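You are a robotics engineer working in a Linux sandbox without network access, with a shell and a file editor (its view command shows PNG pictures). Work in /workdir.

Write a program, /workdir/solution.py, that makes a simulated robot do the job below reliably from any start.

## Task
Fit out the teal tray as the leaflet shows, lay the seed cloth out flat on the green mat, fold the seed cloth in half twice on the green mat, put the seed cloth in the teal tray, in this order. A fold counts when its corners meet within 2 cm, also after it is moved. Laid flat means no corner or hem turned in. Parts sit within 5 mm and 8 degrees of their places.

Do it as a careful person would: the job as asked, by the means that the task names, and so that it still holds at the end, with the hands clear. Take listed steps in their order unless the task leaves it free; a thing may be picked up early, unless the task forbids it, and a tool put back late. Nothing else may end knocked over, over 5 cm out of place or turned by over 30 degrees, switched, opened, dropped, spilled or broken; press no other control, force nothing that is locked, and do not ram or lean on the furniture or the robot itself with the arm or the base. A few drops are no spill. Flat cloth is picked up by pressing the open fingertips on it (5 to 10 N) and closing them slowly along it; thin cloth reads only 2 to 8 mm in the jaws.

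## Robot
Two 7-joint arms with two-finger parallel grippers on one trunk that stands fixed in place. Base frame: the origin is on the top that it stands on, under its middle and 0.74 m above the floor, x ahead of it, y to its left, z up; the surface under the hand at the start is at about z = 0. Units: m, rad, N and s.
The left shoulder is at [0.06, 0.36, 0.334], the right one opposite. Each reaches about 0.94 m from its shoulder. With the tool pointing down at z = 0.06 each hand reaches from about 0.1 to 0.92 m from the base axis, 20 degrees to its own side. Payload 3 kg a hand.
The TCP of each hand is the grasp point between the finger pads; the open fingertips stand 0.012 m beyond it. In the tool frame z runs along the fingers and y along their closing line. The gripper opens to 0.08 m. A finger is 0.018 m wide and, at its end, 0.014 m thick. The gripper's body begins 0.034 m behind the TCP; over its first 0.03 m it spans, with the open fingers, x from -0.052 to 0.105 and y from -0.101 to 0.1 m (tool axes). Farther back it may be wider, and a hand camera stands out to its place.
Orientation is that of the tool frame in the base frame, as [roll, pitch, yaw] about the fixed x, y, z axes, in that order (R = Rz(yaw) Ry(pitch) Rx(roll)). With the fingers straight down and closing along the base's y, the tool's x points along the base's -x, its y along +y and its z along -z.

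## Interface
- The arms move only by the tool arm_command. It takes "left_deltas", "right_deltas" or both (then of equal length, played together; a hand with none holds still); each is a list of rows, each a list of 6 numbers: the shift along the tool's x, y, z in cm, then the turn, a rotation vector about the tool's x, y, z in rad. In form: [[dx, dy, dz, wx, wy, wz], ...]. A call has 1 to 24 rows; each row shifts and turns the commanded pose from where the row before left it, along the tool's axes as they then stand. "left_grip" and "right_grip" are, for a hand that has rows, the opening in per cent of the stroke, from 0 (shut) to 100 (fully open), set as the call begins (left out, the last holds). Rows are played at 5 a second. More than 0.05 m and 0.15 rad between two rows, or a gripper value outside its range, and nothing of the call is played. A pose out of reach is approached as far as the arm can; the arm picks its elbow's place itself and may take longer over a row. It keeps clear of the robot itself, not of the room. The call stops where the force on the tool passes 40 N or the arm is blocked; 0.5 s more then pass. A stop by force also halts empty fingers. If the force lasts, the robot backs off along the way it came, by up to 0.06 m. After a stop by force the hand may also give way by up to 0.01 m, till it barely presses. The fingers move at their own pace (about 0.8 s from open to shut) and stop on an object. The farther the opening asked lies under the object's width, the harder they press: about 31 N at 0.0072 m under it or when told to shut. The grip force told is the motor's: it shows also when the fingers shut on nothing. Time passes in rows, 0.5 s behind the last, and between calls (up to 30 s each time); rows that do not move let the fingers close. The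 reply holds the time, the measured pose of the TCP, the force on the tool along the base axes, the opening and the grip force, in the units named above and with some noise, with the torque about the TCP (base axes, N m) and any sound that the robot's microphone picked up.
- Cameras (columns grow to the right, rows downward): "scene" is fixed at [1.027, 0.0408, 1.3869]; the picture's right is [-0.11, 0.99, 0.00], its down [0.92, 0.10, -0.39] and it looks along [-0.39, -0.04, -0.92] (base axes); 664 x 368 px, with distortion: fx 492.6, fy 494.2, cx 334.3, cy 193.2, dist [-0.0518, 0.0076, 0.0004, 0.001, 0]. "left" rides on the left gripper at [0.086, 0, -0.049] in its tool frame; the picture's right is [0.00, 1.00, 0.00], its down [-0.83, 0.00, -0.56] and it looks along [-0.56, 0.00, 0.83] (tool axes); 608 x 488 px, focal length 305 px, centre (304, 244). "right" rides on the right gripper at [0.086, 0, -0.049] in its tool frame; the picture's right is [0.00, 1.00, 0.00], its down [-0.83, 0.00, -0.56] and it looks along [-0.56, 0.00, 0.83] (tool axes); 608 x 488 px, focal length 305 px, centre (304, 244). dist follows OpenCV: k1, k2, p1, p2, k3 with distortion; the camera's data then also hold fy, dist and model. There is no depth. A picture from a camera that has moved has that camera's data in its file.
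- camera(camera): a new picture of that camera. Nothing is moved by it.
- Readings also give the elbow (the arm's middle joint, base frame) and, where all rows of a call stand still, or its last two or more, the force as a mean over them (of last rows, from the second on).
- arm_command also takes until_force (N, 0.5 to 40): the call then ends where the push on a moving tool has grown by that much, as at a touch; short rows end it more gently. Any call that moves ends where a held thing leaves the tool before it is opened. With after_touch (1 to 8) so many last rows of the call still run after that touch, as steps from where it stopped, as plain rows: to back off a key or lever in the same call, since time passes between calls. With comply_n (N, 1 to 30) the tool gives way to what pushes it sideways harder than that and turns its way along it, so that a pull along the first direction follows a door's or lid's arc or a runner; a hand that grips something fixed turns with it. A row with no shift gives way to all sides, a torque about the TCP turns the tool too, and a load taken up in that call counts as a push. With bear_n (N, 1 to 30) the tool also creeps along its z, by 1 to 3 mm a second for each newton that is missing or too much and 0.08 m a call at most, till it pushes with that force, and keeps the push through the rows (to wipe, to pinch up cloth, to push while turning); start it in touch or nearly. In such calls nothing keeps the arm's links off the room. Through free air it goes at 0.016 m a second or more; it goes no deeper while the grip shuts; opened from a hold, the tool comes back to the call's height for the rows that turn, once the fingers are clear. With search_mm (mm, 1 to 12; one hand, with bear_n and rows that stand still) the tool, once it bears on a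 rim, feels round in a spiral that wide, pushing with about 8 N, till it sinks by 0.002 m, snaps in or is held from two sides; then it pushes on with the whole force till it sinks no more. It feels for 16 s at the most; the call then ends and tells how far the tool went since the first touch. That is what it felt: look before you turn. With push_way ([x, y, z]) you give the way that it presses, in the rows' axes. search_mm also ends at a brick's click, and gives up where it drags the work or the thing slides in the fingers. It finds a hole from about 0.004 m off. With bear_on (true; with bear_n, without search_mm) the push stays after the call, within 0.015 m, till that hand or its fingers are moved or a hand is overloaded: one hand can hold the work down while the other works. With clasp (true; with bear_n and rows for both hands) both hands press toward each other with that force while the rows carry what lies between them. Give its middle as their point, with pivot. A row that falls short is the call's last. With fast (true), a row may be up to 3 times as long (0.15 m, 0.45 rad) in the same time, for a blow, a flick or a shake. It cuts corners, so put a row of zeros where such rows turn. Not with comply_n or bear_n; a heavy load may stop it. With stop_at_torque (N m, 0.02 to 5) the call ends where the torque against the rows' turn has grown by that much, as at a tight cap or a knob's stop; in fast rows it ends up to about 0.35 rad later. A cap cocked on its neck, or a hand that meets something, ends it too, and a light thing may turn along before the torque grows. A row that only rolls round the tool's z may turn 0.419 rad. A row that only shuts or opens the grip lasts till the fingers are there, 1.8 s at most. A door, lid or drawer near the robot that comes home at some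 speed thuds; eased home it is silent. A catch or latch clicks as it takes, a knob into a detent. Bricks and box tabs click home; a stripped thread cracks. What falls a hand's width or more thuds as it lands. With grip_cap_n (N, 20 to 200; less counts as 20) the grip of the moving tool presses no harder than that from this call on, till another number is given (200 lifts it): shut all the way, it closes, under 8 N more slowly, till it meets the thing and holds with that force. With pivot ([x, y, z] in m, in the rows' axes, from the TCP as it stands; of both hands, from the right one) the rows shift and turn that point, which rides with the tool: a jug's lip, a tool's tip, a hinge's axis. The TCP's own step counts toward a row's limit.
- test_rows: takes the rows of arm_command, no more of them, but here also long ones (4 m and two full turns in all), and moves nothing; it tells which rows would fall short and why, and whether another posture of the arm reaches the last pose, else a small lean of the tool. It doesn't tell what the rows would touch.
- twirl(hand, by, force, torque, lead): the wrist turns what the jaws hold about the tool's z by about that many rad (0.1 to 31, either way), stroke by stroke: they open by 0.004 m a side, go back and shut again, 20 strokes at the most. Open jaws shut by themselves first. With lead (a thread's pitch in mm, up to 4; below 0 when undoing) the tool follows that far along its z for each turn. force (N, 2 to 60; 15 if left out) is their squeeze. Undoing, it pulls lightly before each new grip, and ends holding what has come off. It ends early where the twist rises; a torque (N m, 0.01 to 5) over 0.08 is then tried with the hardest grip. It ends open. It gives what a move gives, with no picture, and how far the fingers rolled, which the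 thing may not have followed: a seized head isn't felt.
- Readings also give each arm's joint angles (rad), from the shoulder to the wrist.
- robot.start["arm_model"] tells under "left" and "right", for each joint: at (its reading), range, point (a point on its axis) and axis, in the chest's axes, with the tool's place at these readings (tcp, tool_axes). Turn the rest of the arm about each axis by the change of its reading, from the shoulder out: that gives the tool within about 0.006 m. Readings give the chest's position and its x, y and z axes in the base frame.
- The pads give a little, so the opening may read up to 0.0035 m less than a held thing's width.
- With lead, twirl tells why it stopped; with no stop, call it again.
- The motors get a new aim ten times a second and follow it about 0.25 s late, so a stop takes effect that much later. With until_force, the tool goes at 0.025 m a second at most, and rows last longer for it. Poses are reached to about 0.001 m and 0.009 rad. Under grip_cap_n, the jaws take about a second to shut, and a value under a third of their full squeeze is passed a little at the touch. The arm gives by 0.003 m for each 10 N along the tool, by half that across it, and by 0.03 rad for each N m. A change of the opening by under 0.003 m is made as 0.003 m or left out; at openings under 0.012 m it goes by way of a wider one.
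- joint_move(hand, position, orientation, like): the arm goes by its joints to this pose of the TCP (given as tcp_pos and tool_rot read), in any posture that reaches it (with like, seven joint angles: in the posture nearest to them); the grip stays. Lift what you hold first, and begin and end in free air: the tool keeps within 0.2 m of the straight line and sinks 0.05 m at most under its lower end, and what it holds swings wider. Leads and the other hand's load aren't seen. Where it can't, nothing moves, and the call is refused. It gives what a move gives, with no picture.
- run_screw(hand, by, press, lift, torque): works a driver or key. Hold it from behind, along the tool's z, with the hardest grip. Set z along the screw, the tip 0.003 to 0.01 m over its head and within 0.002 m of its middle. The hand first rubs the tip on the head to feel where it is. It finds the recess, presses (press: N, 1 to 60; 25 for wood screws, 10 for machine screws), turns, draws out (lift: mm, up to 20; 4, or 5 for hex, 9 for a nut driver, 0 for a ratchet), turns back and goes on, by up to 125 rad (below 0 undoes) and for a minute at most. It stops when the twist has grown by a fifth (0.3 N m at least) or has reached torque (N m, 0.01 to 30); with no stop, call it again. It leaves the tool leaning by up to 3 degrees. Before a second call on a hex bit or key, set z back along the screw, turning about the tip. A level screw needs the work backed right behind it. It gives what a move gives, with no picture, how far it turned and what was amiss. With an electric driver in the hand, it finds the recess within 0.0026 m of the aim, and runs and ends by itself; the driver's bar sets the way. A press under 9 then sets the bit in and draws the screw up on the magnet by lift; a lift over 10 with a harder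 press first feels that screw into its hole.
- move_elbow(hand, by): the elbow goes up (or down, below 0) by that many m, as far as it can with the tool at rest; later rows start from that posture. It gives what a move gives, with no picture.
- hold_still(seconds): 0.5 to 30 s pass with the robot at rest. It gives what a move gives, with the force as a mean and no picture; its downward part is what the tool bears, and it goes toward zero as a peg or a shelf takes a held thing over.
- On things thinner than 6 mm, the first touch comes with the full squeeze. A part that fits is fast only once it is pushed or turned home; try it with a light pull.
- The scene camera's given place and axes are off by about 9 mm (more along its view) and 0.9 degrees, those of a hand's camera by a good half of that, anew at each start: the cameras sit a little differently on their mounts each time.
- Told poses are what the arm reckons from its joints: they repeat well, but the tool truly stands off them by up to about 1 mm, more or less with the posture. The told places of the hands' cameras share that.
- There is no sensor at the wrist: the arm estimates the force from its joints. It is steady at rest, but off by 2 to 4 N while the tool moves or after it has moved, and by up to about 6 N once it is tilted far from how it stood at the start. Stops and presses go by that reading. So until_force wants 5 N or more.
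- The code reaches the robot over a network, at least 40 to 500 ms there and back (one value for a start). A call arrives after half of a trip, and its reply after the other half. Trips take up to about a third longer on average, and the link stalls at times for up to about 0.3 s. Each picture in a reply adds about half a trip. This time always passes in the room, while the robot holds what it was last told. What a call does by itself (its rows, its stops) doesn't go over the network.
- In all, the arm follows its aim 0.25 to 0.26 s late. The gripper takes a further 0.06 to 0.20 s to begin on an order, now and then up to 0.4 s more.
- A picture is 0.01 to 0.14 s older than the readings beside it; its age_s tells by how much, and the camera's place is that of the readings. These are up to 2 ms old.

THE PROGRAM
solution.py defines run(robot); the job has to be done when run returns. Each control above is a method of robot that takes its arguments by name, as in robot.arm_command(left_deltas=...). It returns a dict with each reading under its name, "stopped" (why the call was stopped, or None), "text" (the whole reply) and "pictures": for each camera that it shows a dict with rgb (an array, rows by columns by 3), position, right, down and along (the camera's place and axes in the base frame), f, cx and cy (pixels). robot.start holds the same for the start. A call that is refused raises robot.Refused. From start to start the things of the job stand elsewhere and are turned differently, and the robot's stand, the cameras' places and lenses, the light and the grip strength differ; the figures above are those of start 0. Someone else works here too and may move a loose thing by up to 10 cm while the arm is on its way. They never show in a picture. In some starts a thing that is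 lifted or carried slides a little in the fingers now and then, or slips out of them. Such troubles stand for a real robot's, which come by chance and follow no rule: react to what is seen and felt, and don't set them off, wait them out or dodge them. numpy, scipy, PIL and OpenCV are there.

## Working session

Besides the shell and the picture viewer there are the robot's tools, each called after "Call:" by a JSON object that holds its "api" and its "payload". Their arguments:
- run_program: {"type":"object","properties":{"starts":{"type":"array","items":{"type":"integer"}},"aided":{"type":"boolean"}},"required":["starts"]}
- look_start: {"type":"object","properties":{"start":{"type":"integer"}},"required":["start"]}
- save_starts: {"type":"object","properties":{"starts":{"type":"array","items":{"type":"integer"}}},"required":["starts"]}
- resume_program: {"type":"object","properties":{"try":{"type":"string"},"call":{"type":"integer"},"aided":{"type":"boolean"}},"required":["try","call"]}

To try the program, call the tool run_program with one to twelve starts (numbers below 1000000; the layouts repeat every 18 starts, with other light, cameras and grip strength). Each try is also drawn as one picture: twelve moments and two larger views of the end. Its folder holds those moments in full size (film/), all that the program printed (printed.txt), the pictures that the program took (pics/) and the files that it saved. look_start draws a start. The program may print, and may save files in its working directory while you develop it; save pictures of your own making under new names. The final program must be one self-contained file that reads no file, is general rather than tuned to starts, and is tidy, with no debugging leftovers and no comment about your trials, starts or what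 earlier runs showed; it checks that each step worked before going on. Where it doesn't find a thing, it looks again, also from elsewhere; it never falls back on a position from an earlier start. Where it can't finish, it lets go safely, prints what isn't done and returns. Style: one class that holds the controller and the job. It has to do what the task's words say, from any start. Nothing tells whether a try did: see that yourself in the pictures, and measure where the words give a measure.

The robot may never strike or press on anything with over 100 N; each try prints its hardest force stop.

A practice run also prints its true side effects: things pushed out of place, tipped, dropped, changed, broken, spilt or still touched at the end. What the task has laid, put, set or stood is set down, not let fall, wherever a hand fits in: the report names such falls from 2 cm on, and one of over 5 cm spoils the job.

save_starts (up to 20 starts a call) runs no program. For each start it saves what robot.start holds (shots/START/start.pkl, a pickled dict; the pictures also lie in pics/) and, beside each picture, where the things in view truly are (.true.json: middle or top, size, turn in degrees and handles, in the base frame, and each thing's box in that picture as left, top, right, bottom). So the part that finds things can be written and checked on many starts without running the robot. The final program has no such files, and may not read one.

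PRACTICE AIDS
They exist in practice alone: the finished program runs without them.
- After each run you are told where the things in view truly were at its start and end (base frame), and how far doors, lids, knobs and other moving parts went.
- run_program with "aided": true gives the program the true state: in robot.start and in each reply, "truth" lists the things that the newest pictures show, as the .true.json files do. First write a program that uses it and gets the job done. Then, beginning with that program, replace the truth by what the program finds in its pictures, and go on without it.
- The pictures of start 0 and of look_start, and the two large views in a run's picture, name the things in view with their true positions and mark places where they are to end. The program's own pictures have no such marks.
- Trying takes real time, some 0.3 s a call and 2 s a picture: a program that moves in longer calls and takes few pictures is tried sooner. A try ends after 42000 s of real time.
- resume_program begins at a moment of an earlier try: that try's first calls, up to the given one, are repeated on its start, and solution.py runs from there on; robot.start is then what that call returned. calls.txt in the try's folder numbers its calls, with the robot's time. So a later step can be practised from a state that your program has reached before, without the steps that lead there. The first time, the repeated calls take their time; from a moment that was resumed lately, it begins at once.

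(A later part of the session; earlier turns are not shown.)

```bash
cd /workdir && cat dev/fold2.py dev/stow.py
```

```text
def fold_again(job, edge, rear='left', H=0.045, OPEN=0.07, INSET=0.025, snaps=True):
    front = OTHER[rear]; side = SIDE[rear]
    shot = (lambda tag: FULL(job, tag, front)) if snaps else (lambda tag: CN(job, tag))
    crop = (lambda tag: CROP(job, tag, front)) if snaps else (lambda tag: CN(job, tag))
    c = hem_crossings(edge)
    sp, op = hem_of(c, np.pi), hem_of(c, 0.0); t = heading(op.middle - sp.middle); u = way(t)
    R, F = sp.middle + 0.011 * u, op.middle - INSET * u
    m = job.mat[:2]; P = 0.15; tf = t + side * np.pi
    if not job.pinch({rear: plain_grip(R, t, None, 0.3)}, tries=3): return False
    job.carry({rear: pose(R, H, t, 0.3)}, step=0.015, rest=1)
    p = pose(F, TIP + 0.014, tf, 0.3)
    grip = SimpleNamespace(pose=p, opening=OPEN, stages=[(p, g) for g in closing(OPEN)], astride=False)
    job.move({front: [pose(F - side * 0.15 * left_of(u), 0.2, tf, 0.3), raised(p, 0.06), raised(p, 0.025)]}, opening=OPEN, rest=1)
    crop('above')
    job.gather({front: grip}, 8); crop('shut')
    span = np.linalg.norm((job.measured('left') - job.measured('right'))[:2])
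    drop = (OPEN + 0.008 - HEM_OPENING) / 2
    def line(mid, z, turn, lean=0.0, P=P, flat=0.0):
        out = {}
        for h in HANDS:
            p = leaning(mid + SIDE[h] * span / 2 * way(turn + np.pi / 2), z, turn - SIDE[h] * np.pi / 2, lean); p[4] += P; out[h] = p
        out[rear][:3] += drop * np.array([-flat, 0, 1 - flat])
        return out
    def through(*stops):
        L = [line(*s) for s in stops]; return {h: [l[h] for l in L] for h in HANDS}
    M = R + span / 2 * u; t0 = t + side * np.pi / 2
    job.carry(through((M, 0.10, t0, 0, 0.3), (M, 0.17, t0, 0, 0.3)), step=0.015, rest=1)
    job.carry(through(*[(M + k * (m + [0.12, 0] - M), 0.17, (1 - k) * t0, 0, 0.3) for k in np.linspace(0, 1, 9)[1:]]), step=0.02, rest=3)
    shot('turned')
    job.carry(through((m + [0.25, 0], 0.17, 0, 0.3), (m + [0.25, 0], 0.095, 0, 0.3)), step=0.02, rest=2)
    job.carry(through((m + [0.2, 0], 0.065, 0, 0.4, P, 0.3), (m + [0.04, 0], 0.035, 0, 0.45, P, 0.8), (m + [-0.015, 0], 0.028, 0, 0.45, P, 1.0)), step=0.015); LOG('laid', job); shot('laid')
    job.let_go(HANDS)
    return True

def CROP(job, tag, c):
    _S[0] += 1
    r = job.robot.camera(camera=c); job._truth = r.get('truth') or job._truth
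    im = cv2.resize(np.ascontiguousarray(np.array(r['pictures'][c]['rgb'])[::-1, ::-1, ::-1][10:254, 152:456]), (608, 488))
    cv2.putText(im, '%d %s' % (_S[0], tag), (3, 470), 0, 1.0, (0, 0, 255), 2)
    cv2.imwrite('snap_%02d.png' % _S[0], im); CN(job, tag, 0, False)
def SCENE(job, tag, dy=0.15):
    _S[0] += 1
    r = job.robot.camera(camera='scene'); job._truth = r.get('truth') or job._truth
    u = int(334 + (job.mat[1] + dy) * 335)
    im = cv2.resize(np.ascontiguousarray(np.array(r['pictures']['scene']['rgb'])[..., ::-1][135:295, u - 100:u + 100]), (608, 488), interpolation=cv2.INTER_CUBIC)
    cv2.putText(im, '%d %s' % (_S[0], tag), (3, 470), 0, 1.0, (0, 0, 255), 2)
    cv2.imwrite('snap_%02d.png' % _S[0], im); CN(job, tag, 0, False)
def turn_stack(job, edge, by, to, hand='left'):
    c = hem_crossings(edge); mid = c.mean(0); y0 = -np.pi / 2 - by / 2
    p = pose(mid, TIP + 0.016, y0)
    job.move({OTHER[hand]: job.rest_pose(OTHER[hand])})
    job.move({hand: [raised(p, 0.12), raised(p, 0.025)]}, opening=STROKE, rest=1)
    job.press({hand: p}, 6)
    job.move({hand: pose(to, job.aim[hand][2], y0 + by)}, step=0.008, bear_n=6, rest=1); LOG('turned', job, [hand])
    job.move({hand: raised(job.aim[hand], 0.1)}); CN(job, 'rotated')

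def stow(job, inset=0.02, opening=0.07, snaps=True):
    hand = 'left'
    def shot(tag):
        return SCENE(job, tag, 0.25) if snaps else CN(job, tag)
    edge = job.see_cloth()
    c = hem_crossings(edge); K = c[np.argmax(c @ way(0.75 * np.pi))]; d = unit(c.mean(0) - K)
    p = pose(K + inset * d, TIP + 0.0012, heading(d))
    job.move({'right': job.rest_pose('right')})
    job.move({hand: [raised(p, 0.12), raised(p, 0.025)]}, opening=opening, rest=1)
    job.lower(hand, p, 0.008)
    if snaps: CROP(job, 'astride', hand)
    for o in closing(opening)[1:]: job.stay([hand], 1, opening=o)
    LOG('shut', job, [hand])
    job.move({hand: shifted(raised(job.aim[hand], 0.02), -0.01 * d)}, step=0.01, rest=2); LOG('lifted', job, [hand])
    if snaps: FULL(job, 'grip %.1f' % (job.width(hand) * 1000), hand)
    def in_tray(x, y, z, yaw):
        return beside(job.tray, (x, y), z) + [0, 0, 0, yaw, 0, 0]
    job.carry({hand: [in_tray(0.06, -0.16, 0.065, -1.5)]}, step=0.015); shot('near')
    job.carry({hand: [in_tray(0.09, -0.05, 0.07, -1.6)]}, step=0.015, rest=1); shot('rim')
    job.carry({hand: [in_tray(0.013, 0.007, 0.07, -1.0), in_tray(-0.064, 0.064, 0.07, -0.78)]}, step=0.015, rest=1); CN(job, 'in')
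    job.stay([hand], 1, opening=0.04)
    job.move({hand: raised(job.aim[hand], 0.1)}); FULL(job, 'END', hand)
    job.move({hand: job.rest_pose(hand)}); shot('END')
```

```bash
cd /workdir && sed -n 172,200p src/a_head.py; cat src/e_class.py src/h_job.py
```

```text
# ---------------------------------------------------------------- room for the hands

def hand_points(p):
    """Points on the hand's body and camera at a pose."""
    local = [np.array(list(product(*(np.linspace(a, b, n) for a, b, n in zip(low, high, counts)))))
             for (low, high), counts in zip(HAND_BOXES, ((3, 9, 3), (7, 3, 3)))]
    return p[:3] + np.vstack(local) @ tool_axes(p).T


def finger_points(p, opening):
    """Points on the ends of the two fingers at a pose."""
    spans = [sign * (opening / 2 + thick) for sign in (-1, 1) for thick in (0.0, 0.007, 0.014)]
    return p[:3] + np.array(list(product((-0.009, 0.0, 0.009), spans, (TIP,)))) @ tool_axes(p).T


def beyond_box(points, place, size):
    """Roughly how far points are beside an upright box."""
    return (np.abs((points[:, :2] - place[:2]) @ turned(place[3])[:2, :2]) - np.array(size[:2]) / 2).max(1)


def shoulder(hand):
    return np.array([0.06, 0.36 * SIDE[hand]])


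def arm_of(hand, p):
    """From the shoulder to the wrist, as seen from above."""
    return p[:2] - 0.3 * tool_axes(p)[:2, 2] - shoulder(hand)


def in_reach(hand, p, margin=0.3):
    """Whether the wrist gets to a pose, and the last joint is in range there."""
    arm = arm_of(hand, p)
    twist = SIDE[hand] * (p[3] - heading(arm))
    return REACH[0] < np.linalg.norm(arm) < REACH[1] and -3.64 + margin < twist < 2.07 - margin


def gap_between(left, right):
    """Roughly the least room between the two hands and forearms."""
    hands, arms = [], []
    for hand, p in zip(HANDS, (left, right)):
        hands.append(hand_points(p))
        wrist = p[:3] - 0.31 * tool_axes(p)[:, 2]
        back = shoulder(hand) - wrist[:2]
        rise = np.interp(np.linalg.norm(back), (0.35, 0.6, 0.8), (1.3, 0.6, 0.15))
        forearm = [wrist + at(unit(back) * d, rise * max(d - 0.09, 0.0)) for d in np.linspace(0, 0.33, 12)]
        housing = wrist + at(0.088 * unit(back) + 0.055 * left_of(unit(back)), 0.0)
        arms.append(np.vstack([np.linspace(p[:3] - 0.13 * tool_axes(p)[:, 2], wrist, 7), forearm, housing]))

    def least(a, b):
        return np.linalg.norm(a[:, None] - b, axis=-1).min()

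    return min(least(*hands) - 0.005, least(*arms) - 0.115,
               least(hands[0], arms[1]) - 0.06, least(hands[1], arms[0]) - 0.06)


def tilt(side, yaw, thickness, opening):
    """The roll that has the fingertip on one side so much higher than the other."""
    return np.sign(cross(way(yaw), side)) * thickness / (max(opening, 0.016) + 0.014)


def closing(opening):
    """The openings by which the jaws close slowly."""
    return [*np.linspace(opening, 0.0055, round(opening / 0.009) + 1), 0.0]


def hem_grip(hem, inward, yaw, depth=HEM_DEPTH, opening=HEM_OPENING, thickness=0.0, drag=0.0):
    """A pinch across a hem: one fingertip stays on the cloth, or drags it a little, while the other scrapes the hem up to it."""
    stages = [(pose(hem + (depth - gap / 2 + drag * (1 - gap / opening)) * inward, TIP + 0.01, yaw, 0.0,
                    tilt(inward, yaw, thickness, gap)), gap) for gap in closing(opening)]
    return SimpleNamespace(pose=stages[0][0], opening=opening, stages=stages, astride=False)


def plain_grip(point, yaw, edge=None, pitch=0.0):
    """A pinch that gathers the cloth from both sides; it is astride where both fingertips stand beside the cloth."""
    p = pose(point, TIP + 0.01, yaw, pitch)
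    astride = edge is not None and not any(encloses(edge, tip) for tip in finger_points(p, HEM_OPENING + 0.006))
    return SimpleNamespace(pose=p, opening=HEM_OPENING, stages=[(p, gap) for gap in closing(HEM_OPENING)], astride=astride)


def stroke_to(hem, outward, yaw):
    """The poses of a stroke out over a hem, each with its opening.

    The inner fingertip stays where it is, and the outer one glides a layer higher.
    """
    return [(pose(hem + (opening / 2 - SWEEP_DEPTH) * outward, TIP + 0.003, yaw, 0.0, tilt(outward, yaw, 0.0026, opening)), opening)
            for opening in np.linspace(0.0, STROKE, 4)]


class Trouble(Exception):
    """A step of the job did not work."""


class Slip(Trouble):
    """A hand lost what it held."""


class SproutingTrayJob:
    """The controller and the job."""

    def __init__(self, robot):
        self.robot = robot
        self.state = robot.start
        self.aim = {hand: np.zeros(6) for hand in HANDS}
        self.aim = {hand: self.measured(hand) for hand in HANDS}
        self.gains = {hand: np.ones(3, np.float32) for hand in HANDS}
        self.mounts = {hand: np.zeros(6) for hand in HANDS}
        self.mat = self.leaflet = self.tray = self.board = self.label = self.clearance = None
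        self.laths = []
        self.misses = []
        self.done = 0

    # ------------------------------------------------------------ motion

    def measured(self, hand):
        axes = Rotation.from_euler("xyz", self.state[hand + "_tool_rot"]).as_matrix()
        pitch, roll, yaw = Rotation.from_matrix(axes @ FLIP).as_euler("yxz")
        p = self.state[hand + "_tcp_pos"]
        return pose(p, p[2], self.aim[hand][3] + wrap(yaw - self.aim[hand][3]), -pitch, roll)

    def width(self, hand):
        return self.state[hand + "_gripper_width"]

    def force(self, hand):
        return np.array(self.state.get(hand + "_mean force", self.state[hand + "_force"]))

    def move(self, paths, step=0.045, opening=None, rest=0, **options):
        """Move hands together through their poses; returns why they were stopped, if they were."""
        paths = {hand: np.vstack([self.aim[hand], path]) for hand, path in paths.items()}
        poses = {hand: [path[0]] for hand, path in paths.items()}
        for leg in range(1, len(next(iter(paths.values())))):
            spans = [path[leg] - path[leg - 1] for path in paths.values()]
            count = max(max(np.linalg.norm(s[:3]) / step, np.hypot(s[3], np.hypot(s[4], s[5])) / 0.125) for s in spans)
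            for hand, path in paths.items():
                poses[hand] += list(np.linspace(path[leg - 1], path[leg], max(1, int(np.ceil(count))) + 1)[1:])
        rows = {hand: [self.row(a, b) for a, b in zip(line, line[1:])] + [[0.0] * 6] * rest
                for hand, line in poses.items()}
        if opening is not None:
            options.update({hand + "_grip": float(np.clip(100 * opening / STROKE, 0, 100)) for hand in paths})
        for first in range(0, len(next(iter(rows.values()))), 24):
            self.state = self.robot.arm_command(**{hand + "_deltas": line[first:first + 24]
                                                   for hand, line in rows.items()}, **options)
            for hand, line in poses.items():
                self.aim[hand] = line[min(first + 24, len(line) - 1)]
                reached = self.measured(hand)
                off = np.linalg.norm((reached - self.aim[hand])[:3])
                if self.state["stopped"] or "bear_n" in options or off > (0.002 if rest and not any(rows[hand][:first + 24][-1]) else 0.008):
                    self.aim[hand] = reached
            if self.state["stopped"]:
                break
        return self.state["stopped"]

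    @staticmethod
    def row(start, end):
        axes = tool_axes(start)
        turn = Rotation.from_matrix(axes.T @ tool_axes(end)).as_rotvec()
        return [float(v) for v in (*(100 * (end - start)[:3] @ axes), *turn)]

    def holds(self, hand):
        return self.width(hand) > 0.0008

    def carry(self, paths, **options):
        """Move hands that hold something, and go no further if they lose it or are stopped."""
        stopped = self.move(paths, **options)
        if not all(self.holds(hand) for hand in paths):
            raise Slip("what was held slipped from the fingers")
        if stopped and "until_force" not in options:
            raise Trouble(stopped)

    def stay(self, hands, rows=1, **options):
        return self.move({hand: self.aim[hand] for hand in hands}, rest=rows - 1, **options)

    def unwind(self):
        """Bring raised arms that have wound themselves round at the shoulder back to their plain posture."""
        for hand, p in self.aim.items():
            if abs(self.state[hand + "_joint angles"][2]) > 0.55 and p[2] > 0.16:
                out = SIDE[hand] * heading(arm_of(hand, p))
                try:
                    self.state = self.robot.joint_move(
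                        hand=hand, position=p[:3].tolist(), like=[-out, 0.0, 0.0, 2.2, 0.0, 1.0, SIDE[hand] * p[3] - out],
                        orientation=Rotation.from_matrix(tool_axes(p)).as_euler("xyz").tolist())
                except self.robot.Refused:
                    continue

    def look(self, hand):
        return self.corrected(make_view(self.robot.camera(camera=hand)["pictures"][hand], hand, self.width(hand)))

    def corrected(self, view):
        view.rgb = np.where(view.rgb.min(-1, keepdims=True) > 250, view.rgb, view.rgb * self.gains[view.hand])
        return remounted(view, self.mounts[view.hand])

    def boxes(self, skip=None):
        """The rigid things on the table, as places and sizes of boxes that stand on it."""
        boxes = [(lath, (*LATH[:2], lath_ends(lath)[:, 2].max() + LATH[2] / 2)) for lath in self.laths if lath is not skip]
        if self.board is not None:
            boxes += [(self.board, BOARD)] + [(beside(self.board, (x, 0.0), 0.0), (0.008, BOARD[1], 0.016)) for x in RIBS]
        if self.tray is not None:
            boxes += [(self.tray, (*TRAY[:2], TRAY_FLOOR)), (beside(self.tray, POCKET, 0.0), (0.014, 0.026, 0.034))]
            for sign in (-1, 1):
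                boxes += [(beside(self.tray, (0.113 * sign, 0.0), 0.0), (0.004, *TRAY[1:])),
                          (beside(self.tray, (0.0, 0.113 * sign), 0.0), (TRAY[0], 0.004, TRAY[2]))]
        if self.label is not None and self.label is not skip:
            boxes.append((self.label, (0.01, PLATE[1], self.label[2] + PLATE[2] / 2)))
        return boxes

    def room_at(self, p, opening=None, skip=None):
        """The least room between a hand and the rigid things; its fingers count if an opening is given."""
        points = hand_points(p) if opening is None else np.vstack([hand_points(p), finger_points(p, opening)])
        rooms = [points[:, 1].min() - (self.mat[1] - 0.65)]
        if self.leaflet is not None:
            ahead = points[:, :2] @ self.leaflet.normal - self.leaflet.depth + 0.48 * points[:, 2]
            aside = np.abs(points[:, 1] - self.mat[1]) - 0.28
            rooms.append(np.max([0.9 * ahead, aside, points[:, 2] - 0.27], 0).min())
        rooms += [np.maximum(beyond_box(points, place, size), points[:, 2] - size[2]).min() for place, size in self.boxes(skip)]
        return min(rooms)

    # ------------------------------------------------------------ finding the way about

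    def survey(self):
        """Find the mat, and calibrate both cameras on its edges."""
        self.move({hand: camera_pose((0.44, 0.24 * SIDE[hand]), 0.40, 0.0, -0.3) for hand in HANDS}, opening=STROKE)
        views = [self.look(hand) for hand in HANDS]
        mat = locate_mat(views)
        if mat is None:
            raise Trouble("the green mat was not found")
        for ahead, aside, z, yaw in ((0.0, 0.26, 0.27, 1.57), (0.15, 0.2, 0.32, 2.6)):
            self.move({hand: camera_pose(mat[:2] + [ahead, aside * SIDE[hand]], z, -yaw * SIDE[hand], -0.1)
                       for hand in HANDS})
            views += [self.look(hand) for hand in HANDS]
        self.gains, self.mounts, self.mat, share = calibrate(views, mat)


    # ------------------------------------------------------------ the job

    def handle_cloth(self):
        """Lay the cloth flat, fold it and put it in the tray; what comes out badly is begun afresh."""
        for remaining in reversed(range(FRESH_STARTS)):
            self.done, self.misses = 1, []
            edge = self.lay_flat()
            try:
                self.done = 2
                self.fold(edge)
                self.done = 3
                self.stow()
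                self.done = 4
                return
            except Trouble as trouble:
                NOTE('TROUBLE', trouble)
                if not remaining:
                    raise
                self.unfold()

    def withdraw(self):
        """Set down on the mat whatever a hand still holds, and take both hands clear."""
        for hand in HANDS:
            if self.holds(hand) and self.state[hand + "_grasp_force"] > 5 and self.mat is not None:
                place = pose(self.mat[:2] + [0.02, 0.08 * SIDE[hand]], 0.016, self.aim[hand][3])
                if all(self.aim[hand][2] > 0.04 for hand in HANDS):
                    with suppress(Trouble):
                        self.travel(hand, raised(place, SAFE_HEIGHT))
                self.lower(hand, pose(self.aim[hand], place[2], *self.aim[hand][3:]), 0.1)
                self.release(hand, min(self.width(hand) + 0.03, STROKE))
        self.rise(HANDS)
        self.stay(HANDS, 2, opening=STROKE)

    def work(self):
        try:
            self.survey()
            self.fit_laths()
            self.fit_label()
            self.rise(HANDS)
            NOTE('PARTS DONE')
            self.handle_cloth()
        except (Trouble, self.robot.Refused) as trouble:
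            print(f"Stopped, because {trouble}. Not done: {'; '.join(STEPS[self.done:])}.")
        self.withdraw()


def run(robot):
    SproutingTrayJob(robot).work()
```

```bash
cd /workdir && cat src/d_cloth_vision.py src/c_parts_vision.py
```

```text
# ---------------------------------------------------------------- the cloth

def pale_mask(rgb, bright):
    """Cream cloth and paper, as against the grey table, the mat, wood and the tray."""
    red, blue = chroma(rgb, 1.0)
    return ((cv2.GaussianBlur(rgb[..., 0], (0, 0), 1.0) > bright) | (blue - red > 0.07)) & (blue - red < 0.34) & (red < 0.08)


def locate_leaflet(views, mat):
    """The line of the leaflet's foot, as its outward normal and its distance along that, or None."""
    grid = table_grid(mat[:2] + [-0.36, -0.26], mat[:2] + [-0.08, 0.26], 0.002)
    falls = []
    for view in views:
        light = hide_fingers(view, np.log(cv2.GaussianBlur(view.rgb[..., 0], (0, 0), 1.0) + 4))
        light = sample(light, project(view, at(grid, 0.0)), np.nan)
        falls.append(np.clip((light[:-4] - light[4:]) / 0.15, -1, 1))
    fall = np.nan_to_num(np.fmin.reduce(falls))
    points = grid[2:-2]
    off_mat_edge = np.abs((points - mat[:2]) @ way(mat[2]) + mat[3] / 2) > 0.007
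    points, fall = points[(fall > 0.3) & off_mat_edge], fall[(fall > 0.3) & off_mat_edge]
    lines = []
    for angle in np.radians(np.arange(-35, 35.1, 0.5)):
        votes = np.convolve(np.histogram(points @ way(angle), 250, (0.1, 0.6), weights=fall)[0], np.ones(4), "same")
        lines.append((votes.max(), angle, 0.104 + 0.002 * votes.argmax()))
    votes, angle, depth = max(lines)
    return SimpleNamespace(normal=way(angle), depth=depth) if votes > 200 else None


def cloth_outline(views, mat, leaflet, beyond=None):
    """The outline of the cloth on the table, anticlockwise in 2 mm steps, or None.

    With beyond, a point and a direction, only the part that lies ahead of that point counts.
    """
    grid = table_grid(mat[:2] - [0.26, 0.32], mat[:2] + [0.22, 0.32], 0.001)
    on_mat = np.abs((grid - mat[:2]) @ turned(mat[2])[:2, :2]).max(-1) < mat[3] / 2 - 0.003
    maps = []
    for view in views:
        pixels = project(view, at(grid, 0.002))
        smooth = cv2.GaussianBlur(view.rgb, (0, 0), 0.7)
        redness = hide_fingers(view, (smooth[..., 0] + 4) / (smooth[..., 1] + 4))
        over_mat = np.clip((sample(redness, pixels, np.nan) - 0.80) / 0.24, 0, 1)
        light = np.median(np.append(sample(smooth[..., 0], pixels)[on_mat & (over_mat > 0.9)], 255.0))
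        over_table = sample(hide_fingers(view, pale_mask(view.rgb, 0.88 * light)), pixels, np.nan)
        maps.append(np.where(on_mat, over_mat, over_table))
    maps = np.array(maps)
    cloth = (np.nan_to_num(maps, nan=1.0).min(0) > 0.5) & np.isfinite(maps).any(0)
    if leaflet is not None:
        cloth &= grid @ leaflet.normal > leaflet.depth + 0.004
    if beyond is not None:
        cloth &= (grid - beyond[0]) @ beyond[1] > 0
    cloth = cv2.morphologyEx(cloth.astype(np.uint8), cv2.MORPH_CLOSE, np.ones((3, 3)))
    cloth = cv2.morphologyEx(cloth, cv2.MORPH_OPEN, np.ones((4, 4)), anchor=(1, 1))
    count, labels = cv2.connectedComponents(cloth)
    if count < 2:
        return None
    return evened(contour_of(labels == 1 + np.bincount(labels[on_mat], minlength=count)[1:].argmax(), grid))


def outline_in_tray(view, tray):
    """The outline of the cloth as far as it lies over the tray, or None."""
    grid = table_grid(tray[:2] - 0.16, tray[:2] + 0.16, 0.001)
    red, blue = chroma(view.rgb, 0.8)
    pale = sample(hide_fingers(view, (blue - red > -0.2) & (blue - red < 0.45)), project(view, at(grid, 0.022))) > 0.5
    pale &= covered(grid - tray[:2], tray[3], TRAY - 0.004, 0.001) > 0.5
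    return evened(contour_of(cv2.morphologyEx(pale.astype(np.uint8), cv2.MORPH_OPEN, np.ones((9, 9))), grid))


def evened(edge):
    """A contour made smooth and anticlockwise, in 2 mm steps, or None if it is too small for the cloth."""
    if edge is None or abs(area_of(edge)) < 0.002:
        return None
    edge = edge if area_of(edge) > 0 else edge[::-1]
    edge = np.mean([np.roll(edge, k, 0) for k in (-1, 0, 1)], 0)
    run = np.append(0, np.cumsum(np.linalg.norm(np.roll(edge, -1, 0) - edge, axis=1)))
    steps = np.linspace(0, run[-1], round(run[-1] / 0.002), endpoint=False)
    return np.column_stack([np.interp(steps, run, np.append(edge[:, k], edge[0, k])) for k in (0, 1)])


def inner_angles(edge, span):
    ahead, behind = np.roll(edge, -span, 0) - edge, np.roll(edge, span, 0) - edge
    return np.degrees(np.arctan2(cross(ahead, behind), (ahead * behind).sum(1)) % (2 * np.pi))


def cloth_tips(edge):
    """The outline's pointed places, each with how much it looks like a free corner of the cloth."""
    fine, coarse = inner_angles(edge, 8), inner_angles(edge, 17)
    mean = 0.6 * fine + 0.4 * coarse
    lowest = np.min([np.roll(mean, k) for k in range(-9, 10)], 0)
    tips = []
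    for k in np.flatnonzero((mean <= lowest) & (mean < 158)):
        inward = unit(unit(edge[(k + 14) % len(edge)] - edge[k]) + unit(edge[k - 14] - edge[k]))
        square = np.exp(-((fine[k] - 96) / 16) ** 2 - ((coarse[k] - 92) / 13) ** 2)
        sharp = 0.45 / (1 + np.exp((min(fine[k], coarse[k]) - 100) / 8))
        tips.append(SimpleNamespace(index=k, point=edge[k], inward=inward, angle=mean[k],
                                    corner=max(square, sharp, 0.03)))
    return tips


def hem_between(edge, a, b):
    """How far the outline strays from the straight line between two of its tips."""
    if (b.index - a.index) % len(edge) > len(edge) / 2:
        a, b = b, a
    part = np.roll(edge, -a.index, 0)[:(b.index - a.index) % len(edge) + 1]
    return np.abs(cross(unit(b.point - a.point), part - a.point)).max()


def four_corners(edge):
    """The corners of a roughly rectangular outline, anticlockwise."""
    turn = np.radians(cv2.minAreaRect(edge.astype(np.float32))[2])
    return np.array([edge[np.argmax(edge @ way(turn + (k + 0.5) * np.pi / 2))] for k in range(4)])


def hem_crossings(edge):
    """Where the straight lines of a rectangular outline's sides cross; unlike its corners, these don't curl."""
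    corners, lines = four_corners(edge), []
    for a, b in zip(corners, np.roll(corners, -1, 0)):
        off = edge - (a + b) / 2
        side = edge[(np.abs(off @ unit(b - a)) < 0.42 * np.linalg.norm(b - a)) & (np.abs(cross(unit(b - a), off)) < 0.025)]
        *along, x, y = cv2.fitLine(1000 * np.vstack([a, side, b]).astype(np.float32), cv2.DIST_HUBER, 0, 0.01, 0.001).ravel()
        lines.append([*left_of(along), left_of(along) @ [x, y] / 1000])
    pairs = np.stack([np.roll(lines, 1, 0), lines], 1)
    return np.linalg.solve(pairs[..., :2], pairs[..., 2:])[..., 0]


def shape_of(edge):
    """An outline as a quadrangle: its corners, their angles, its sides and the deepest dent in each."""
    corners = four_corners(edge)
    places = [np.argmin(np.linalg.norm(edge - corner, axis=1)) for corner in corners]
    sides = np.roll(corners, -1, 0) - corners
    dents = []
    for place, following, side in zip(places, np.roll(places, -1), sides):
        part = np.roll(edge, -place, 0)[:(following - place) % len(edge) + 1]
        depths = cross(unit(side), part - part[0])
        dents.append((depths.max(), part[depths.argmax()]))
    return SimpleNamespace(corners=corners, angles=inner_angles(edge, 8)[places], sides=sides,
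                           lengths=np.linalg.norm(sides, axis=1), dents=dents, area=area_of(edge) / CLOTH ** 2)


def is_open(shape):
    return shape.area > 0.82 and shape.lengths.min() > CLOTH - 0.075 and max(depth for depth, _ in shape.dents) < 0.04


def lies_flat(shape):
    return (shape.area > 0.97 and shape.lengths.min() > CLOTH - 0.019 and shape.angles.max() < 122
            and max(depth for depth, _ in shape.dents) < 0.009)


def is_folded(edge, folds):
    """Whether an outline is that of the cloth folded squarely in half, once or twice."""
    sides = np.sort(cv2.minAreaRect(1000 * edge.astype(np.float32))[1]) / 1000
    excess = sides - CLOTH / np.array([2, folds])
    NOTE('   box', np.round(sides * 1000), round(area_of(edge) / sides.prod(), 3))
    return -0.014 < excess.min() and excess.max() < 0.015 and area_of(edge) > (0.97 - 0.025 * folds) * sides.prod()


def flaws_of(shape):
    """Where an open cloth falls short of its square: the points that its hems should reach, each with the way out."""
    flaws = []
    for k, (corner, side, length, (depth, dent)) in enumerate(zip(shape.corners, shape.sides, shape.lengths, shape.dents)):
        along, lack = unit(side), min(CLOTH - length, 0.02)
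        inward = left_of(along)
        if shape.angles[k] > 114:
            outward = unit(unit(shape.sides[k - 1]) - along)
            flaws.append((0, corner + 0.012 * outward, outward))
        if lack > 0.01:
            flaws += [(1, corner + 0.018 * inward - lack * along, -along), (1, corner + side + 0.018 * inward + lack * along, along)]
        if depth > 0.007:
            flaws.append((2, dent - depth * inward, -inward))
    return [flaw[1:] for flaw in sorted(flaws, key=lambda flaw: (flaw[0], flaw[2][0]))]


def end_of(corners, direction):
    """The two corners that lie farthest in a direction, the left one first."""
    pair = corners[np.argsort(corners @ direction)[2:]]
    return pair[np.argsort(-pair @ left_of(direction))]


def hem_of(corners, facing):
    """The side of a quadrangle that faces about one way: its middle, its length and the way it truly faces."""
    left, right = end_of(corners, way(facing))
    return SimpleNamespace(middle=(left + right) / 2, length=np.linalg.norm(left - right),
                           facing=facing + wrap(heading(left - right) - np.pi / 2 - facing))


def skew_of(edge):
    """How far the front hem of a flat cloth lies to the left of its rear hem."""
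    front, left, rear, right = (hem_of(hem_crossings(edge), k * np.pi / 2).middle for k in range(4))
    return (front - rear) @ unit(left - right)


def encloses(edge, point):
    return cv2.pointPolygonTest(edge.astype(np.float32), (float(point[0]), float(point[1])), False) >= 0


def chord(edge, point, direction):
    """How far the cloth reaches from a point of its outline, up to 6 cm."""
    return next((d for d in np.arange(0.008, 0.06, 0.002) if not encloses(edge, point + d * direction)), 0.06)


def pair_worth(edge, a, b, held):
    """How much stretching the cloth between two tips promises, given where it was last let go.

    The best is two neighbouring corners. Next come the two ends of a long roll, which are opposite
    corners and let the other two hang out, and then a corner and a far point of its hem. The tip
    that trailed last is a corner, and the line to it from a single held point a diagonal.
    """
    span = np.linalg.norm(a.point - b.point)
    if span > 1.15 * CLOTH and area_of(edge) < 0.5 * CLOTH ** 2 and len(held) < 2:
        return 1.0
    if not 0.13 < span < 1.07 * CLOTH:
        return 0.0
    corner, was_held, aside = [a.corner, b.corner], [False, False], 1.0
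    if len(held):
        away = np.linalg.norm(edge - held[0], axis=1) if len(held) == 1 else np.abs(cross(unit(held[0] - held[1]), edge - held[1]))
        for k, tip in enumerate((a, b)):
            trailing = np.clip(1 - (away.max() - away[tip.index]) / 0.06, 0, 1)
            was_held[k] = away[tip.index] < 0.045
            corner[k] = 0.6 * corner[k] if was_held[k] else max(corner[k], 0.9 * trailing * (tip.angle < 125))
        if len(held) == 1:
            axis = unit(edge[away.argmax()] - held[0])
            aside = np.clip(max(abs(cross(axis, tip.point - held[0])) for tip in (a, b)) / 0.08, 0.1, 1)
    straight = np.exp(-(hem_between(edge, a, b) / 0.018) ** 2)
    neighbours = corner[0] * corner[1] * np.exp(-((span - CLOTH) / 0.05) ** 2)
    worth = min(span / CLOTH, 1) * (0.25 + max(corner)) * (0.55 + 0.45 * straight) + neighbours + 0.3 * min(corner)
    return worth * aside * (0.3 if all(was_held) else 1.0)
# ---------------------------------------------------------------- the tray and its parts
# A thing's place is [x, y, z, yaw, pitch, roll] of its middle; a label's is that of its plate.

FIXED = 1e-5


def tealness(view):
    red, blue = chroma(view.rgb, 0.8)
    return hide_fingers(view, ramp(red - blue, 0.15, 0.6))


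def yellowness(view):
    red, blue = chroma(view.rgb, 0.8)
    return hide_fingers(view, np.clip(blue, 0.15, 0.6) * ramp(red, 0.1, 0.02))


def brownness(view):
    red, blue = chroma(view.rgb, 0.8)
    return hide_fingers(view, ramp(blue - red, 0.2, 0.36))


def whiteness(view):
    logs = np.log(cv2.GaussianBlur(view.rgb, (0, 0), 0.7) + 4)
    return cv2.morphologyEx(2 * logs.min(-1) - logs.max(-1), cv2.MORPH_CLOSE, np.ones((9, 9)))


def mean_map(views, images, grid, z):
    """What the views show, on average, on a level plane."""
    maps = np.array([sample(image, project(view, at(grid, z)), np.nan) for view, image in zip(views, images)])
    return (np.nansum(maps, 0) / np.maximum(np.isfinite(maps).sum(0), 1)).astype(np.float32)


def covered(cells, yaw, size, pitch):
    return ramp(size[:2] / 2 - np.abs(cells @ turned(yaw)[:2, :2]), -pitch / 2, pitch / 2).prod(-1).astype(np.float32)


def find_box(maps, grid, size, degrees):
    """The rectangle that holds most in one of some level maps ({z: map}): its mean there, and its place."""
    pitch = grid[1, 0, 0] - grid[0, 0, 0]
    reach = np.ceil(np.hypot(*size[:2]) / 2 / pitch) * pitch
    cells = table_grid((-reach, -reach), (reach + pitch / 2,) * 2, pitch)
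    found = []
    for yaw in np.radians(np.arange(-degrees, degrees, 3)):
        kernel = covered(cells, yaw, size, pitch)
        for z, level in maps.items():
            scores = cv2.filter2D(level, -1, kernel / kernel.sum(), borderType=cv2.BORDER_CONSTANT)
            found.append((scores.max(), pose(grid.reshape(-1, 2)[scores.argmax()], z, yaw)))
    return max(found, key=lambda option: option[0])


def box_edges(eye, size, inset=0.003, middle=(0.0, 0.0, 0.0), tops_only=False):
    """Points, tangents and outward ways along the edges that make a box's outline, in its thing's axes."""
    parts = [np.zeros((3, 0, 3))]
    for i, a, b in product(range(3), (-1, 1), (-1, 1)):
        along, first, second = np.roll(np.eye(3), -i, 0) * [[1], [a], [b]]
        shows = [(eye - middle) @ normal > size @ np.abs(normal) / 2 for normal in (first, second)]
        if shows[0] != shows[1] and size[i] > 2 * inset and (not tops_only or (first + second)[2] > 0):
            steps = np.linspace(-1, 1, int(np.clip(size[i] / 0.004, 6, 30)))[:, None] * (size[i] / 2 - inset)
            parts.append(np.broadcast_arrays(middle + steps * along + (first + second) * size / 2, along, first + second))
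    return np.concatenate(parts, 1)


def fit_thing(edges_from, views, images, guess, slack, reaches, least):
    """The place at which a thing's outline fits the pictures, and the share of it that fits."""
    place = guess = np.array(guess, float)
    for reach in reaches:
        edges = [edges_from((view.place - place[:3]) @ turned(*place[3:])) for view in views]

        def model(trial):
            axes = turned(*trial[3:]).T
            return [(view, points @ axes + trial[:3], *(ways @ axes)) for view, (points, *ways) in zip(views, edges)]

        place, share = fit_edges(model, place, guess, slack, images, reach, least)
    return place, share


def fit_tray(views, guess):
    return fit_thing(lambda eye: box_edges(eye, TRAY, 0.02, tops_only=True), views, [tealness(view) for view in views],
                     guess, [0.01, 0.01, FIXED, 0.05, FIXED, FIXED], (14, 6, 3, 2), 0.15)


def fit_lath(views, images, guess, slack, reaches=(10, 5, 3, 2), size=LATH):
    return fit_thing(lambda eye: box_edges(eye, size), views, images, guess, slack, reaches, 0.05)


def fit_label(view, guess, slack, sunk):
    """Fit the label, of whose pointed stake so much is out of sight."""
    def edges_from(eye):
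        edges = np.concatenate([box_edges(eye, PLATE), box_edges(eye, STAKE, 0.002, (0.0, 0.0, STAKE[2] / 2 - PLATE_HEIGHT))], 1)
        aside, up = np.abs(edges[0, :, 1]), edges[0, :, 2] + PLATE_HEIGHT
        joint = (np.abs(up - STAKE[2]) < 0.001) & (aside < STAKE[1] / 2 + 0.001)
        edges[0, up < 0.001, 1] *= 0.3
        return edges[:, ~joint & (np.abs(up - 0.004) > 0.003) & (up > sunk - 0.001)]

    return fit_thing(edges_from, [view], [whiteness(view)], guess, slack, (14, 7, 4, 2), 0.15)


def locate_tray(views, grid):
    """The tray's place, or None."""
    votes = [np.where(yellowness(view) > 0.3, np.nan, 2 * ramp(tealness(view), 0.2, 0.5) - 1) for view in views]
    score, guess = find_box({TRAY[2] / 2: mean_map(views, votes, grid, 0.025)}, grid, TRAY, 45)
    place, share = fit_tray(views, guess)
    return place if score > -0.45 and share > 0.4 else None


def locate_pocket(view, tray):
    """The middle of the pocket's dark slot, or None if it is not about where the tray has it."""
    cells = table_grid((-0.0065, -0.0125), (0.0065, 0.0125), 0.00025)
    spots = tray[:2] + (POCKET + cells) @ turned(tray[3])[:2, :2].T
    green = sample(np.ascontiguousarray(view.rgb[..., 1]), project(view, at(spots, POCKET_THROAT)))
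    light = cv2.blur(green, (57, 11))[5:-5, 28:-28]
    if light.min() > 0.6 * np.median(green):
        return None
    return spots[5:-5, 28:-28].reshape(-1, 2)[light.argmin()]


def locate_board(views, grid):
    """The place of the board that the parts come on, or None."""
    images = [brownness(view) for view in views]
    score, guess = find_box({BOARD[2] / 2: mean_map(views, images, grid, BOARD[2])}, grid, BOARD, 90)
    place, _ = fit_thing(lambda eye: box_edges(eye, BOARD, 0.01), views, images, guess,
                         [0.005, 0.005, FIXED, 0.03, FIXED, FIXED], (8, 3), 0.2)
    return place if score > 0.5 else None


def locate_laths(views, grid, allowed, seats):
    """The places of up to four laths, the clearest first; seats are places where they may well be."""
    images = [yellowness(view) for view in views]
    maps = {z: allowed * mean_map(views, [ramp(image, 0.3, 0.45) for image in images], grid, z) for z in (0.008, 0.022, 0.036)}
    laths = []
    for _ in range(4):
        score, guess = find_box(maps, grid, LATH, 90)
        if score < 0.22:
            break
        fits = [fit_lath(views, images, seat, [0.003, 0.003, 0.002, 0.02, 0.02, 0.1], (5, 3, 2))
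                for seat in seats if np.linalg.norm((seat - guess)[:2]) < 0.02]
        if not fits or fits[0][1] < 0.5:
            fits += [fit_lath(views, images, [*guess[:5], roll], [0.01, 0.01, 0.008, 0.05, 0.06, 0.3])
                     for roll in (0.0, -0.7, 0.7, np.pi / 2)]
        place, share = max(fits, key=lambda fit: fit[1] - 0.06 * abs(np.sin(fit[0][5])))
        if share > 0.3:
            place[2] = max(place[2] + 0.001, np.abs(turned(*place[3:])[2, 1:]) @ LATH[1:] / 2)
            laths.append(np.append(place[:5], wrap(place[5], np.pi)))
        left = 1 - covered(grid - guess[:2], guess[3], LATH + 0.022, 0.004)
        maps = {z: level * left for z, level in maps.items()}
    return laths


def lath_ends(lath):
    return lath[:3] + np.outer([-1, 1], turned(*lath[3:])[:, 0]) * LATH[0] / 2


def slot_of(lath, tray):
    """The slot that a lath sits in, or None."""
    ends = (lath_ends(lath) - at(tray, TRAY_FLOOR + LATH[2] / 2)) @ turned(tray[3])
    slot = min(SLOTS, key=lambda across: abs(across - ends[:, 1].mean()))
    seated = np.abs(ends[:, 1] - slot).max() < 0.004 and abs(ends[:, 0].mean()) < 0.008 and ends[:, 2].max() < 0.009
    return slot if seated and abs(lath[5]) < 0.5 else None
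```

```bash
cd /workdir && cat dev/dbg.py dev/r_cloth.py dev/build.sh dev/mk.sh dev/sum.sh dev/see.sh; cat dev/a1_run.py
```

```text
import pickle, time
_T0 = time.time()
_N = [0]
def LOG(tag, job, hands=HANDS):
    s = job.state
    print('%6.1f %-9s' % (s['time'], tag), *['%s %s F%s w%.1f g%.0f |' % (h[0], np.round(np.array(s[h + '_tcp_pos']) * 1000).astype(int), np.round(job.force(h)).astype(int), job.width(h) * 1000, s[h + '_grasp_force']) for h in hands], (s['stopped'] or '')[:110], 'rt%d' % (time.time() - _T0), file=open('log.txt', 'a'))
PASSES = 14; FRESH_STARTS = 1
def NOTE(*a, **k):
    print(*a, file=open('log.txt', 'a'), **k)
_move = SproutingTrayJob.move
def move(self, paths, **k):
    goal = {h: np.atleast_2d(p)[-1].copy() for h, p in paths.items()}
    r = _move(self, paths, **k)
    for h in paths:
        if self.state[h + '_elbow'][0] < -0.035: NOTE('ELBOW', h, self.state[h + '_elbow'], np.round(goal[h], 2))
    if r and 'limit' in r: NOTE('FORCE', k, self.state['text'][:900].replace('\n', ' | '))
    for h in paths:
        off = np.linalg.norm((self.measured(h) - goal[h])[:3])
        if (r or off > 0.008) and 'until_force' not in k and 'bear_n' not in k:
            NOTE('%6.1f SHORT' % self.state['time'], h, np.round(goal[h], 3), 'off %.0f' % (off * 1000), np.round(self.state[h + '_joint angles'], 2), self.state[h + '_elbow'], (r or '')[:150], '||', ' '.join(l for l in self.state['text'].split('\n') if not l.startswith(('left_','right_','time','chest')))[:400])
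    return r
SproutingTrayJob.move = move
_unw = SproutingTrayJob.unwind
def unwind(self):
    e = {h: np.array(self.state[h + '_joint angles']) for h in HANDS}
    _unw(self)
    for h in HANDS:
        if abs(e[h][2]) > 0.55: NOTE('   unwind', h, np.round(e[h], 2), np.round(self.state[h + '_joint angles'], 2), np.round(1000 * (self.measured(h) - self.aim[h])))
SproutingTrayJob.unwind = unwind
_look = SproutingTrayJob.look
def look(self, hand):
    cam = self.robot.camera
    class R:
        def camera(_, camera):
            r = cam(camera=camera); self._truth = r.get('truth'); return r
    robot, self.robot = self.robot, R()
    try: v = _look(self, hand)
    finally: self.robot = robot
    self._views = getattr(self, '_views', [])[-3:] + [v]
    return v
SproutingTrayJob.look = look
def TRUE(job, name='seed cloth'):
    return [t for t in (getattr(job, '_truth', None) or []) if t['name'] == name]
def SHOW(job, edge, poses={}, text='', dy=0):
    _N[0] += 1
    lo = job.mat[:2] - [0.23, 0.25 - dy]
    grid = table_grid(lo, job.mat[:2] + [0.23, 0.25 + dy], 0.001)
    a, b = [sample(v.rgb, project(v, at(grid, 0.002))) for v in job._views[-2:]]
    im = np.clip(np.where(grid[..., 1:] > job.mat[1], a, b), 0, 255).astype(np.uint8)
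    px = lambda p: (int(round((p[1] - lo[1]) * 1000)), int(round((p[0] - lo[0]) * 1000)))
    if edge is not None:
        for p in edge[::2]: cv2.circle(im, px(p), 0, (0, 0, 255), -1)
        for t in cloth_tips(edge):
            cv2.putText(im, '%d %.1f' % (t.angle, t.corner), px(t.point), 0, 0.4, (0, 0, 160), 1)
        text += ' area %.2f' % (area_of(edge) / CLOTH ** 2)
        sh = shape_of(edge); NOTE('   shape', np.round(sh.lengths * 1000), np.round(sh.angles), np.round([1000 * d for d, _ in sh.dents]))
    for h, p in poses.items():
        d = tool_axes(p)[:2, 1] * 0.022
        cv2.line(im, px(p[:2] - d), px(p[:2] + d), (255, 0, 0) if h == 'left' else (255, 0, 255), 2)
        cv2.line(im, px(p[:2]), px(p[:2] + tool_axes(p)[:2, 0] * 0.05), (255, 0, 0) if h == 'left' else (255, 0, 255), 1)
    tr = TRUE(job)
    for t in tr:
        for k, c in enumerate(t['own_corners']): cv2.circle(im, px(c), 4, (255, 120, 0), 2)
        text += ' open %.2f' % t['lies_open']
        c = np.array(t['own_corners'])
        NOTE('   corners', np.round(c * 1000).astype(int).tolist(), 'sides', np.round(np.linalg.norm(c - np.roll(c, 1, 0), axis=1) * 1000), t['lies_open'], t['top_z'])
    cv2.putText(im, '%d %s' % (_N[0], text), (3, 452), 0, 0.7, (255, 255, 0), 2)
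    cv2.imwrite('show_%02d.png' % _N[0], im[..., ::-1])
    pickle.dump(dict(edge=edge, truth=tr, mat=job.mat, leaflet=job.leaflet, gains=job.gains, mounts=job.mounts, tray=job.tray, board=job.board, laths=job.laths, label=job.label, poses=poses, aim=job.aim), open('show_%02d.pkl' % _N[0], 'wb'))
    NOTE('show', _N[0], text)
def RESUME(robot):
    import base64
    d = pickle.loads(base64.b64decode(_STATE))
    job = SproutingTrayJob.__new__(SproutingTrayJob)
    st = robot.hold_still(seconds=0.5)
    job.__init__(SimpleNamespace(start=st)); job.robot = robot
    for k in ('mat', 'leaflet', 'gains', 'mounts', 'tray', 'aim', 'board', 'laths', 'label'):
        if k in d: setattr(job, k, d[k])
    job.aim = {h: job.measured(h) for h in HANDS}
    job._truth = d['truth']
    if job.tray is not None and len(job.tray) == 3: job.tray = pose(job.tray, 0.0155, job.tray[2])
    return job
_S = [0]
def SNAP(job, tag, cams=HANDS):
    _S[0] += 1
    ims = []
    for c in cams:
        r = job.robot.camera(camera=c)
        if r.get('truth'): job._truth = r['truth']
        im = np.array(r['pictures'][c]['rgb'])
        im = im[130:450, 104:504] if c != 'scene' else cv2.resize(im, (577, 320))
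        ims.append(im)
    im = np.ascontiguousarray(np.hstack(ims)[..., ::-1])
    cv2.putText(im, '%d %s' % (_S[0], tag), (3, 310), 0, 0.6, (0, 0, 255), 2)
    cv2.imwrite('snap_%02d.png' % _S[0], im)
    for t in TRUE(job): NOTE('   snap', _S[0], tag, np.round(np.array(t['own_corners']) * 1000).astype(int).tolist(), t['lies_open'], t['top_z'])
def CORNERS(job):
    return np.array(TRUE(job)[0]['own_corners'])[:, :2]
def TRUE_TRAY(job):
    for st in (job._truth or []), (job.robot.start.get('truth') or []):
        for t in st:
            if t['name'] == 'teal tray' and 'centre' in t:
                yaw = np.radians(t['yaw'] - 90); job.tray = pose(np.array(t['centre'][:2]) + 0.007 * way(yaw), 0.0155, yaw); return
def TRAYERR(job):
    tt = [t for t in TRUE(job, 'teal tray') if 'top' in t]
    NOTE('   tray', np.round(job.tray[:2] * 1000, 1), '%.1f' % np.degrees(job.tray[3]), *[(t['top'], t['yaw']) for t in tt])
def PARTS(job):
    NOTE('%6.1f round' % job.state['time'], 'board', None if job.board is None else np.round(job.board[:4], 3), 'rt%d' % (time.time() - _T0))
    if job.tray is not None: TRAYERR(job)
    for l in job.laths: NOTE('     lath', np.round(l[:3] * 1000), np.round(np.degrees(l[3:])), None if job.tray is None else slot_of(l, job.tray))
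def CN(job, tag, ahead=0.0, look=True):
    if look: job.look('left')
    for t in TRUE(job):
        c = np.array(t['own_corners']); d = np.linalg.norm(c[:, None] - c, axis=-1)[np.triu_indices(4, 1)]
        NOTE('   CN', tag, str(np.round(c * 1000).astype(int).tolist()).replace(' ', ''), 'pairs %.0f %.0f all %.0f' % (*np.sort(d)[:2] * 1000, d.max() * 1000), t['top_z'])
_C = [0]
def CORNERVIEW(job, hand, edge, z):
    _C[0] += 1
    c = four_corners(edge); corner = c[np.argmax(c @ way(-np.pi / 4))]
    t = hem_of(c, 0.0).facing; P = corner + 0.028 * way(t + 0.75 * np.pi)
    job.move({OTHER[hand]: job.rest_pose(OTHER[hand])})
    views = []
    for p in (pose(P, z + 0.07, t + (np.pi if hand == 'right' else -np.pi)), camera_pose(P, z + 0.14, t + (np.pi if hand == 'right' else -np.pi), -0.59), pose(P, z + 0.07, min(t, 0.1 if hand == 'left' else 1) + np.pi / 2)):
        job.move({hand: [pose(job.aim[hand], 0.2, *job.aim[hand][3:]), pose(p, 0.2, *p[3:]), p]}, rest=1)
        views.append(job.look(hand))
    job.move({hand: pose(job.aim[hand], 0.2, 0.0)})
    for v in views: v.rgb = v.rgb.astype(np.float16)
    pickle.dump(dict(views=[vars(v) for v in views], edge=edge, z=z, truth=TRUE(job), corner=corner, t=t), open('corner_%02d.pkl' % _C[0], 'wb'))
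    cv2.imwrite('corner_%02d.png' % _C[0], np.clip(np.hstack([v.rgb[100:420, 124:484] for v in views]), 0, 255).astype(np.uint8)[..., ::-1])
def FULL(job, tag, c):
    _S[0] += 1
    r = job.robot.camera(camera=c); job._truth = r.get('truth') or job._truth
    im = np.ascontiguousarray(np.array(r['pictures'][c]['rgb'])[::-1, ::-1, ::-1])
    cv2.putText(im, '%d %s' % (_S[0], tag), (3, 470), 0, 0.8, (0, 0, 255), 2)
    cv2.imwrite('snap_%02d.png' % _S[0], im); CN(job, tag, 0, False)


def _parts(self):
    self.look_round()
    self.label = None if self.board is None else beside(self.board, HOLDER, BOARD[2] + PLATE_HEIGHT)
SproutingTrayJob.fit_laths = _parts
SproutingTrayJob.fit_label = lambda self: None
#!/bin/bash
# build.sh runner [show.pkl]
cd /workdir; cat src/*.py dev/dbg.py > solution.py
if [ -n "$2" ]; then python3 - "$2" >> solution.py <<'P'
import sys,pickle,base64
d=pickle.load(open(sys.argv[1],'rb')); d.pop('edge',None)
print('_STATE = %r'%base64.b64encode(pickle.dumps(d)))
P
fi
cat dev/$1.py >> solution.py; python3 -m py_compile solution.py; date
#!/bin/bash
cd /workdir; cat dev/stow.py dev/fold2.py dev/a1_run.py > dev/a1.py; dev/build.sh a1 ${1:-runs/055_start9/show_09.pkl}
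#!/bin/bash
cd /workdir; n=${1:-$(ls -d runs/* | tail -1 | sed 's/runs.//; s/_.*//')}
for d in runs/${n}_*; do echo "== $d: $(grep '^show' $d/log.txt | sed 's/show [0-9]* //; s/ *area / /; s/ open.*//; s/sweep /s/' | tr '\n' ' ' | tr -s ' ')"; grep -E "TROUBLE|CN (${2:-FOLDED|END})|slip |FORCE" $d/log.txt | cut -c1-150; done
#!/bin/bash
cd /workdir; date; d=$(ls -d runs/* | tail -1); echo $d; grep -v -E '^   (corners|shape|unwind|box)|^show' $d/log.txt | sed 's/, /,/g' | cut -c1-150; python3 dev/mont.py v/a.png ${1:-3} ${2:-0.55} $d/snap_*.png

def run(robot):
    job = RESUME(robot)
    try:
        stow(job)
    except Trouble as e:
        NOTE('TROUBLE', e)
```

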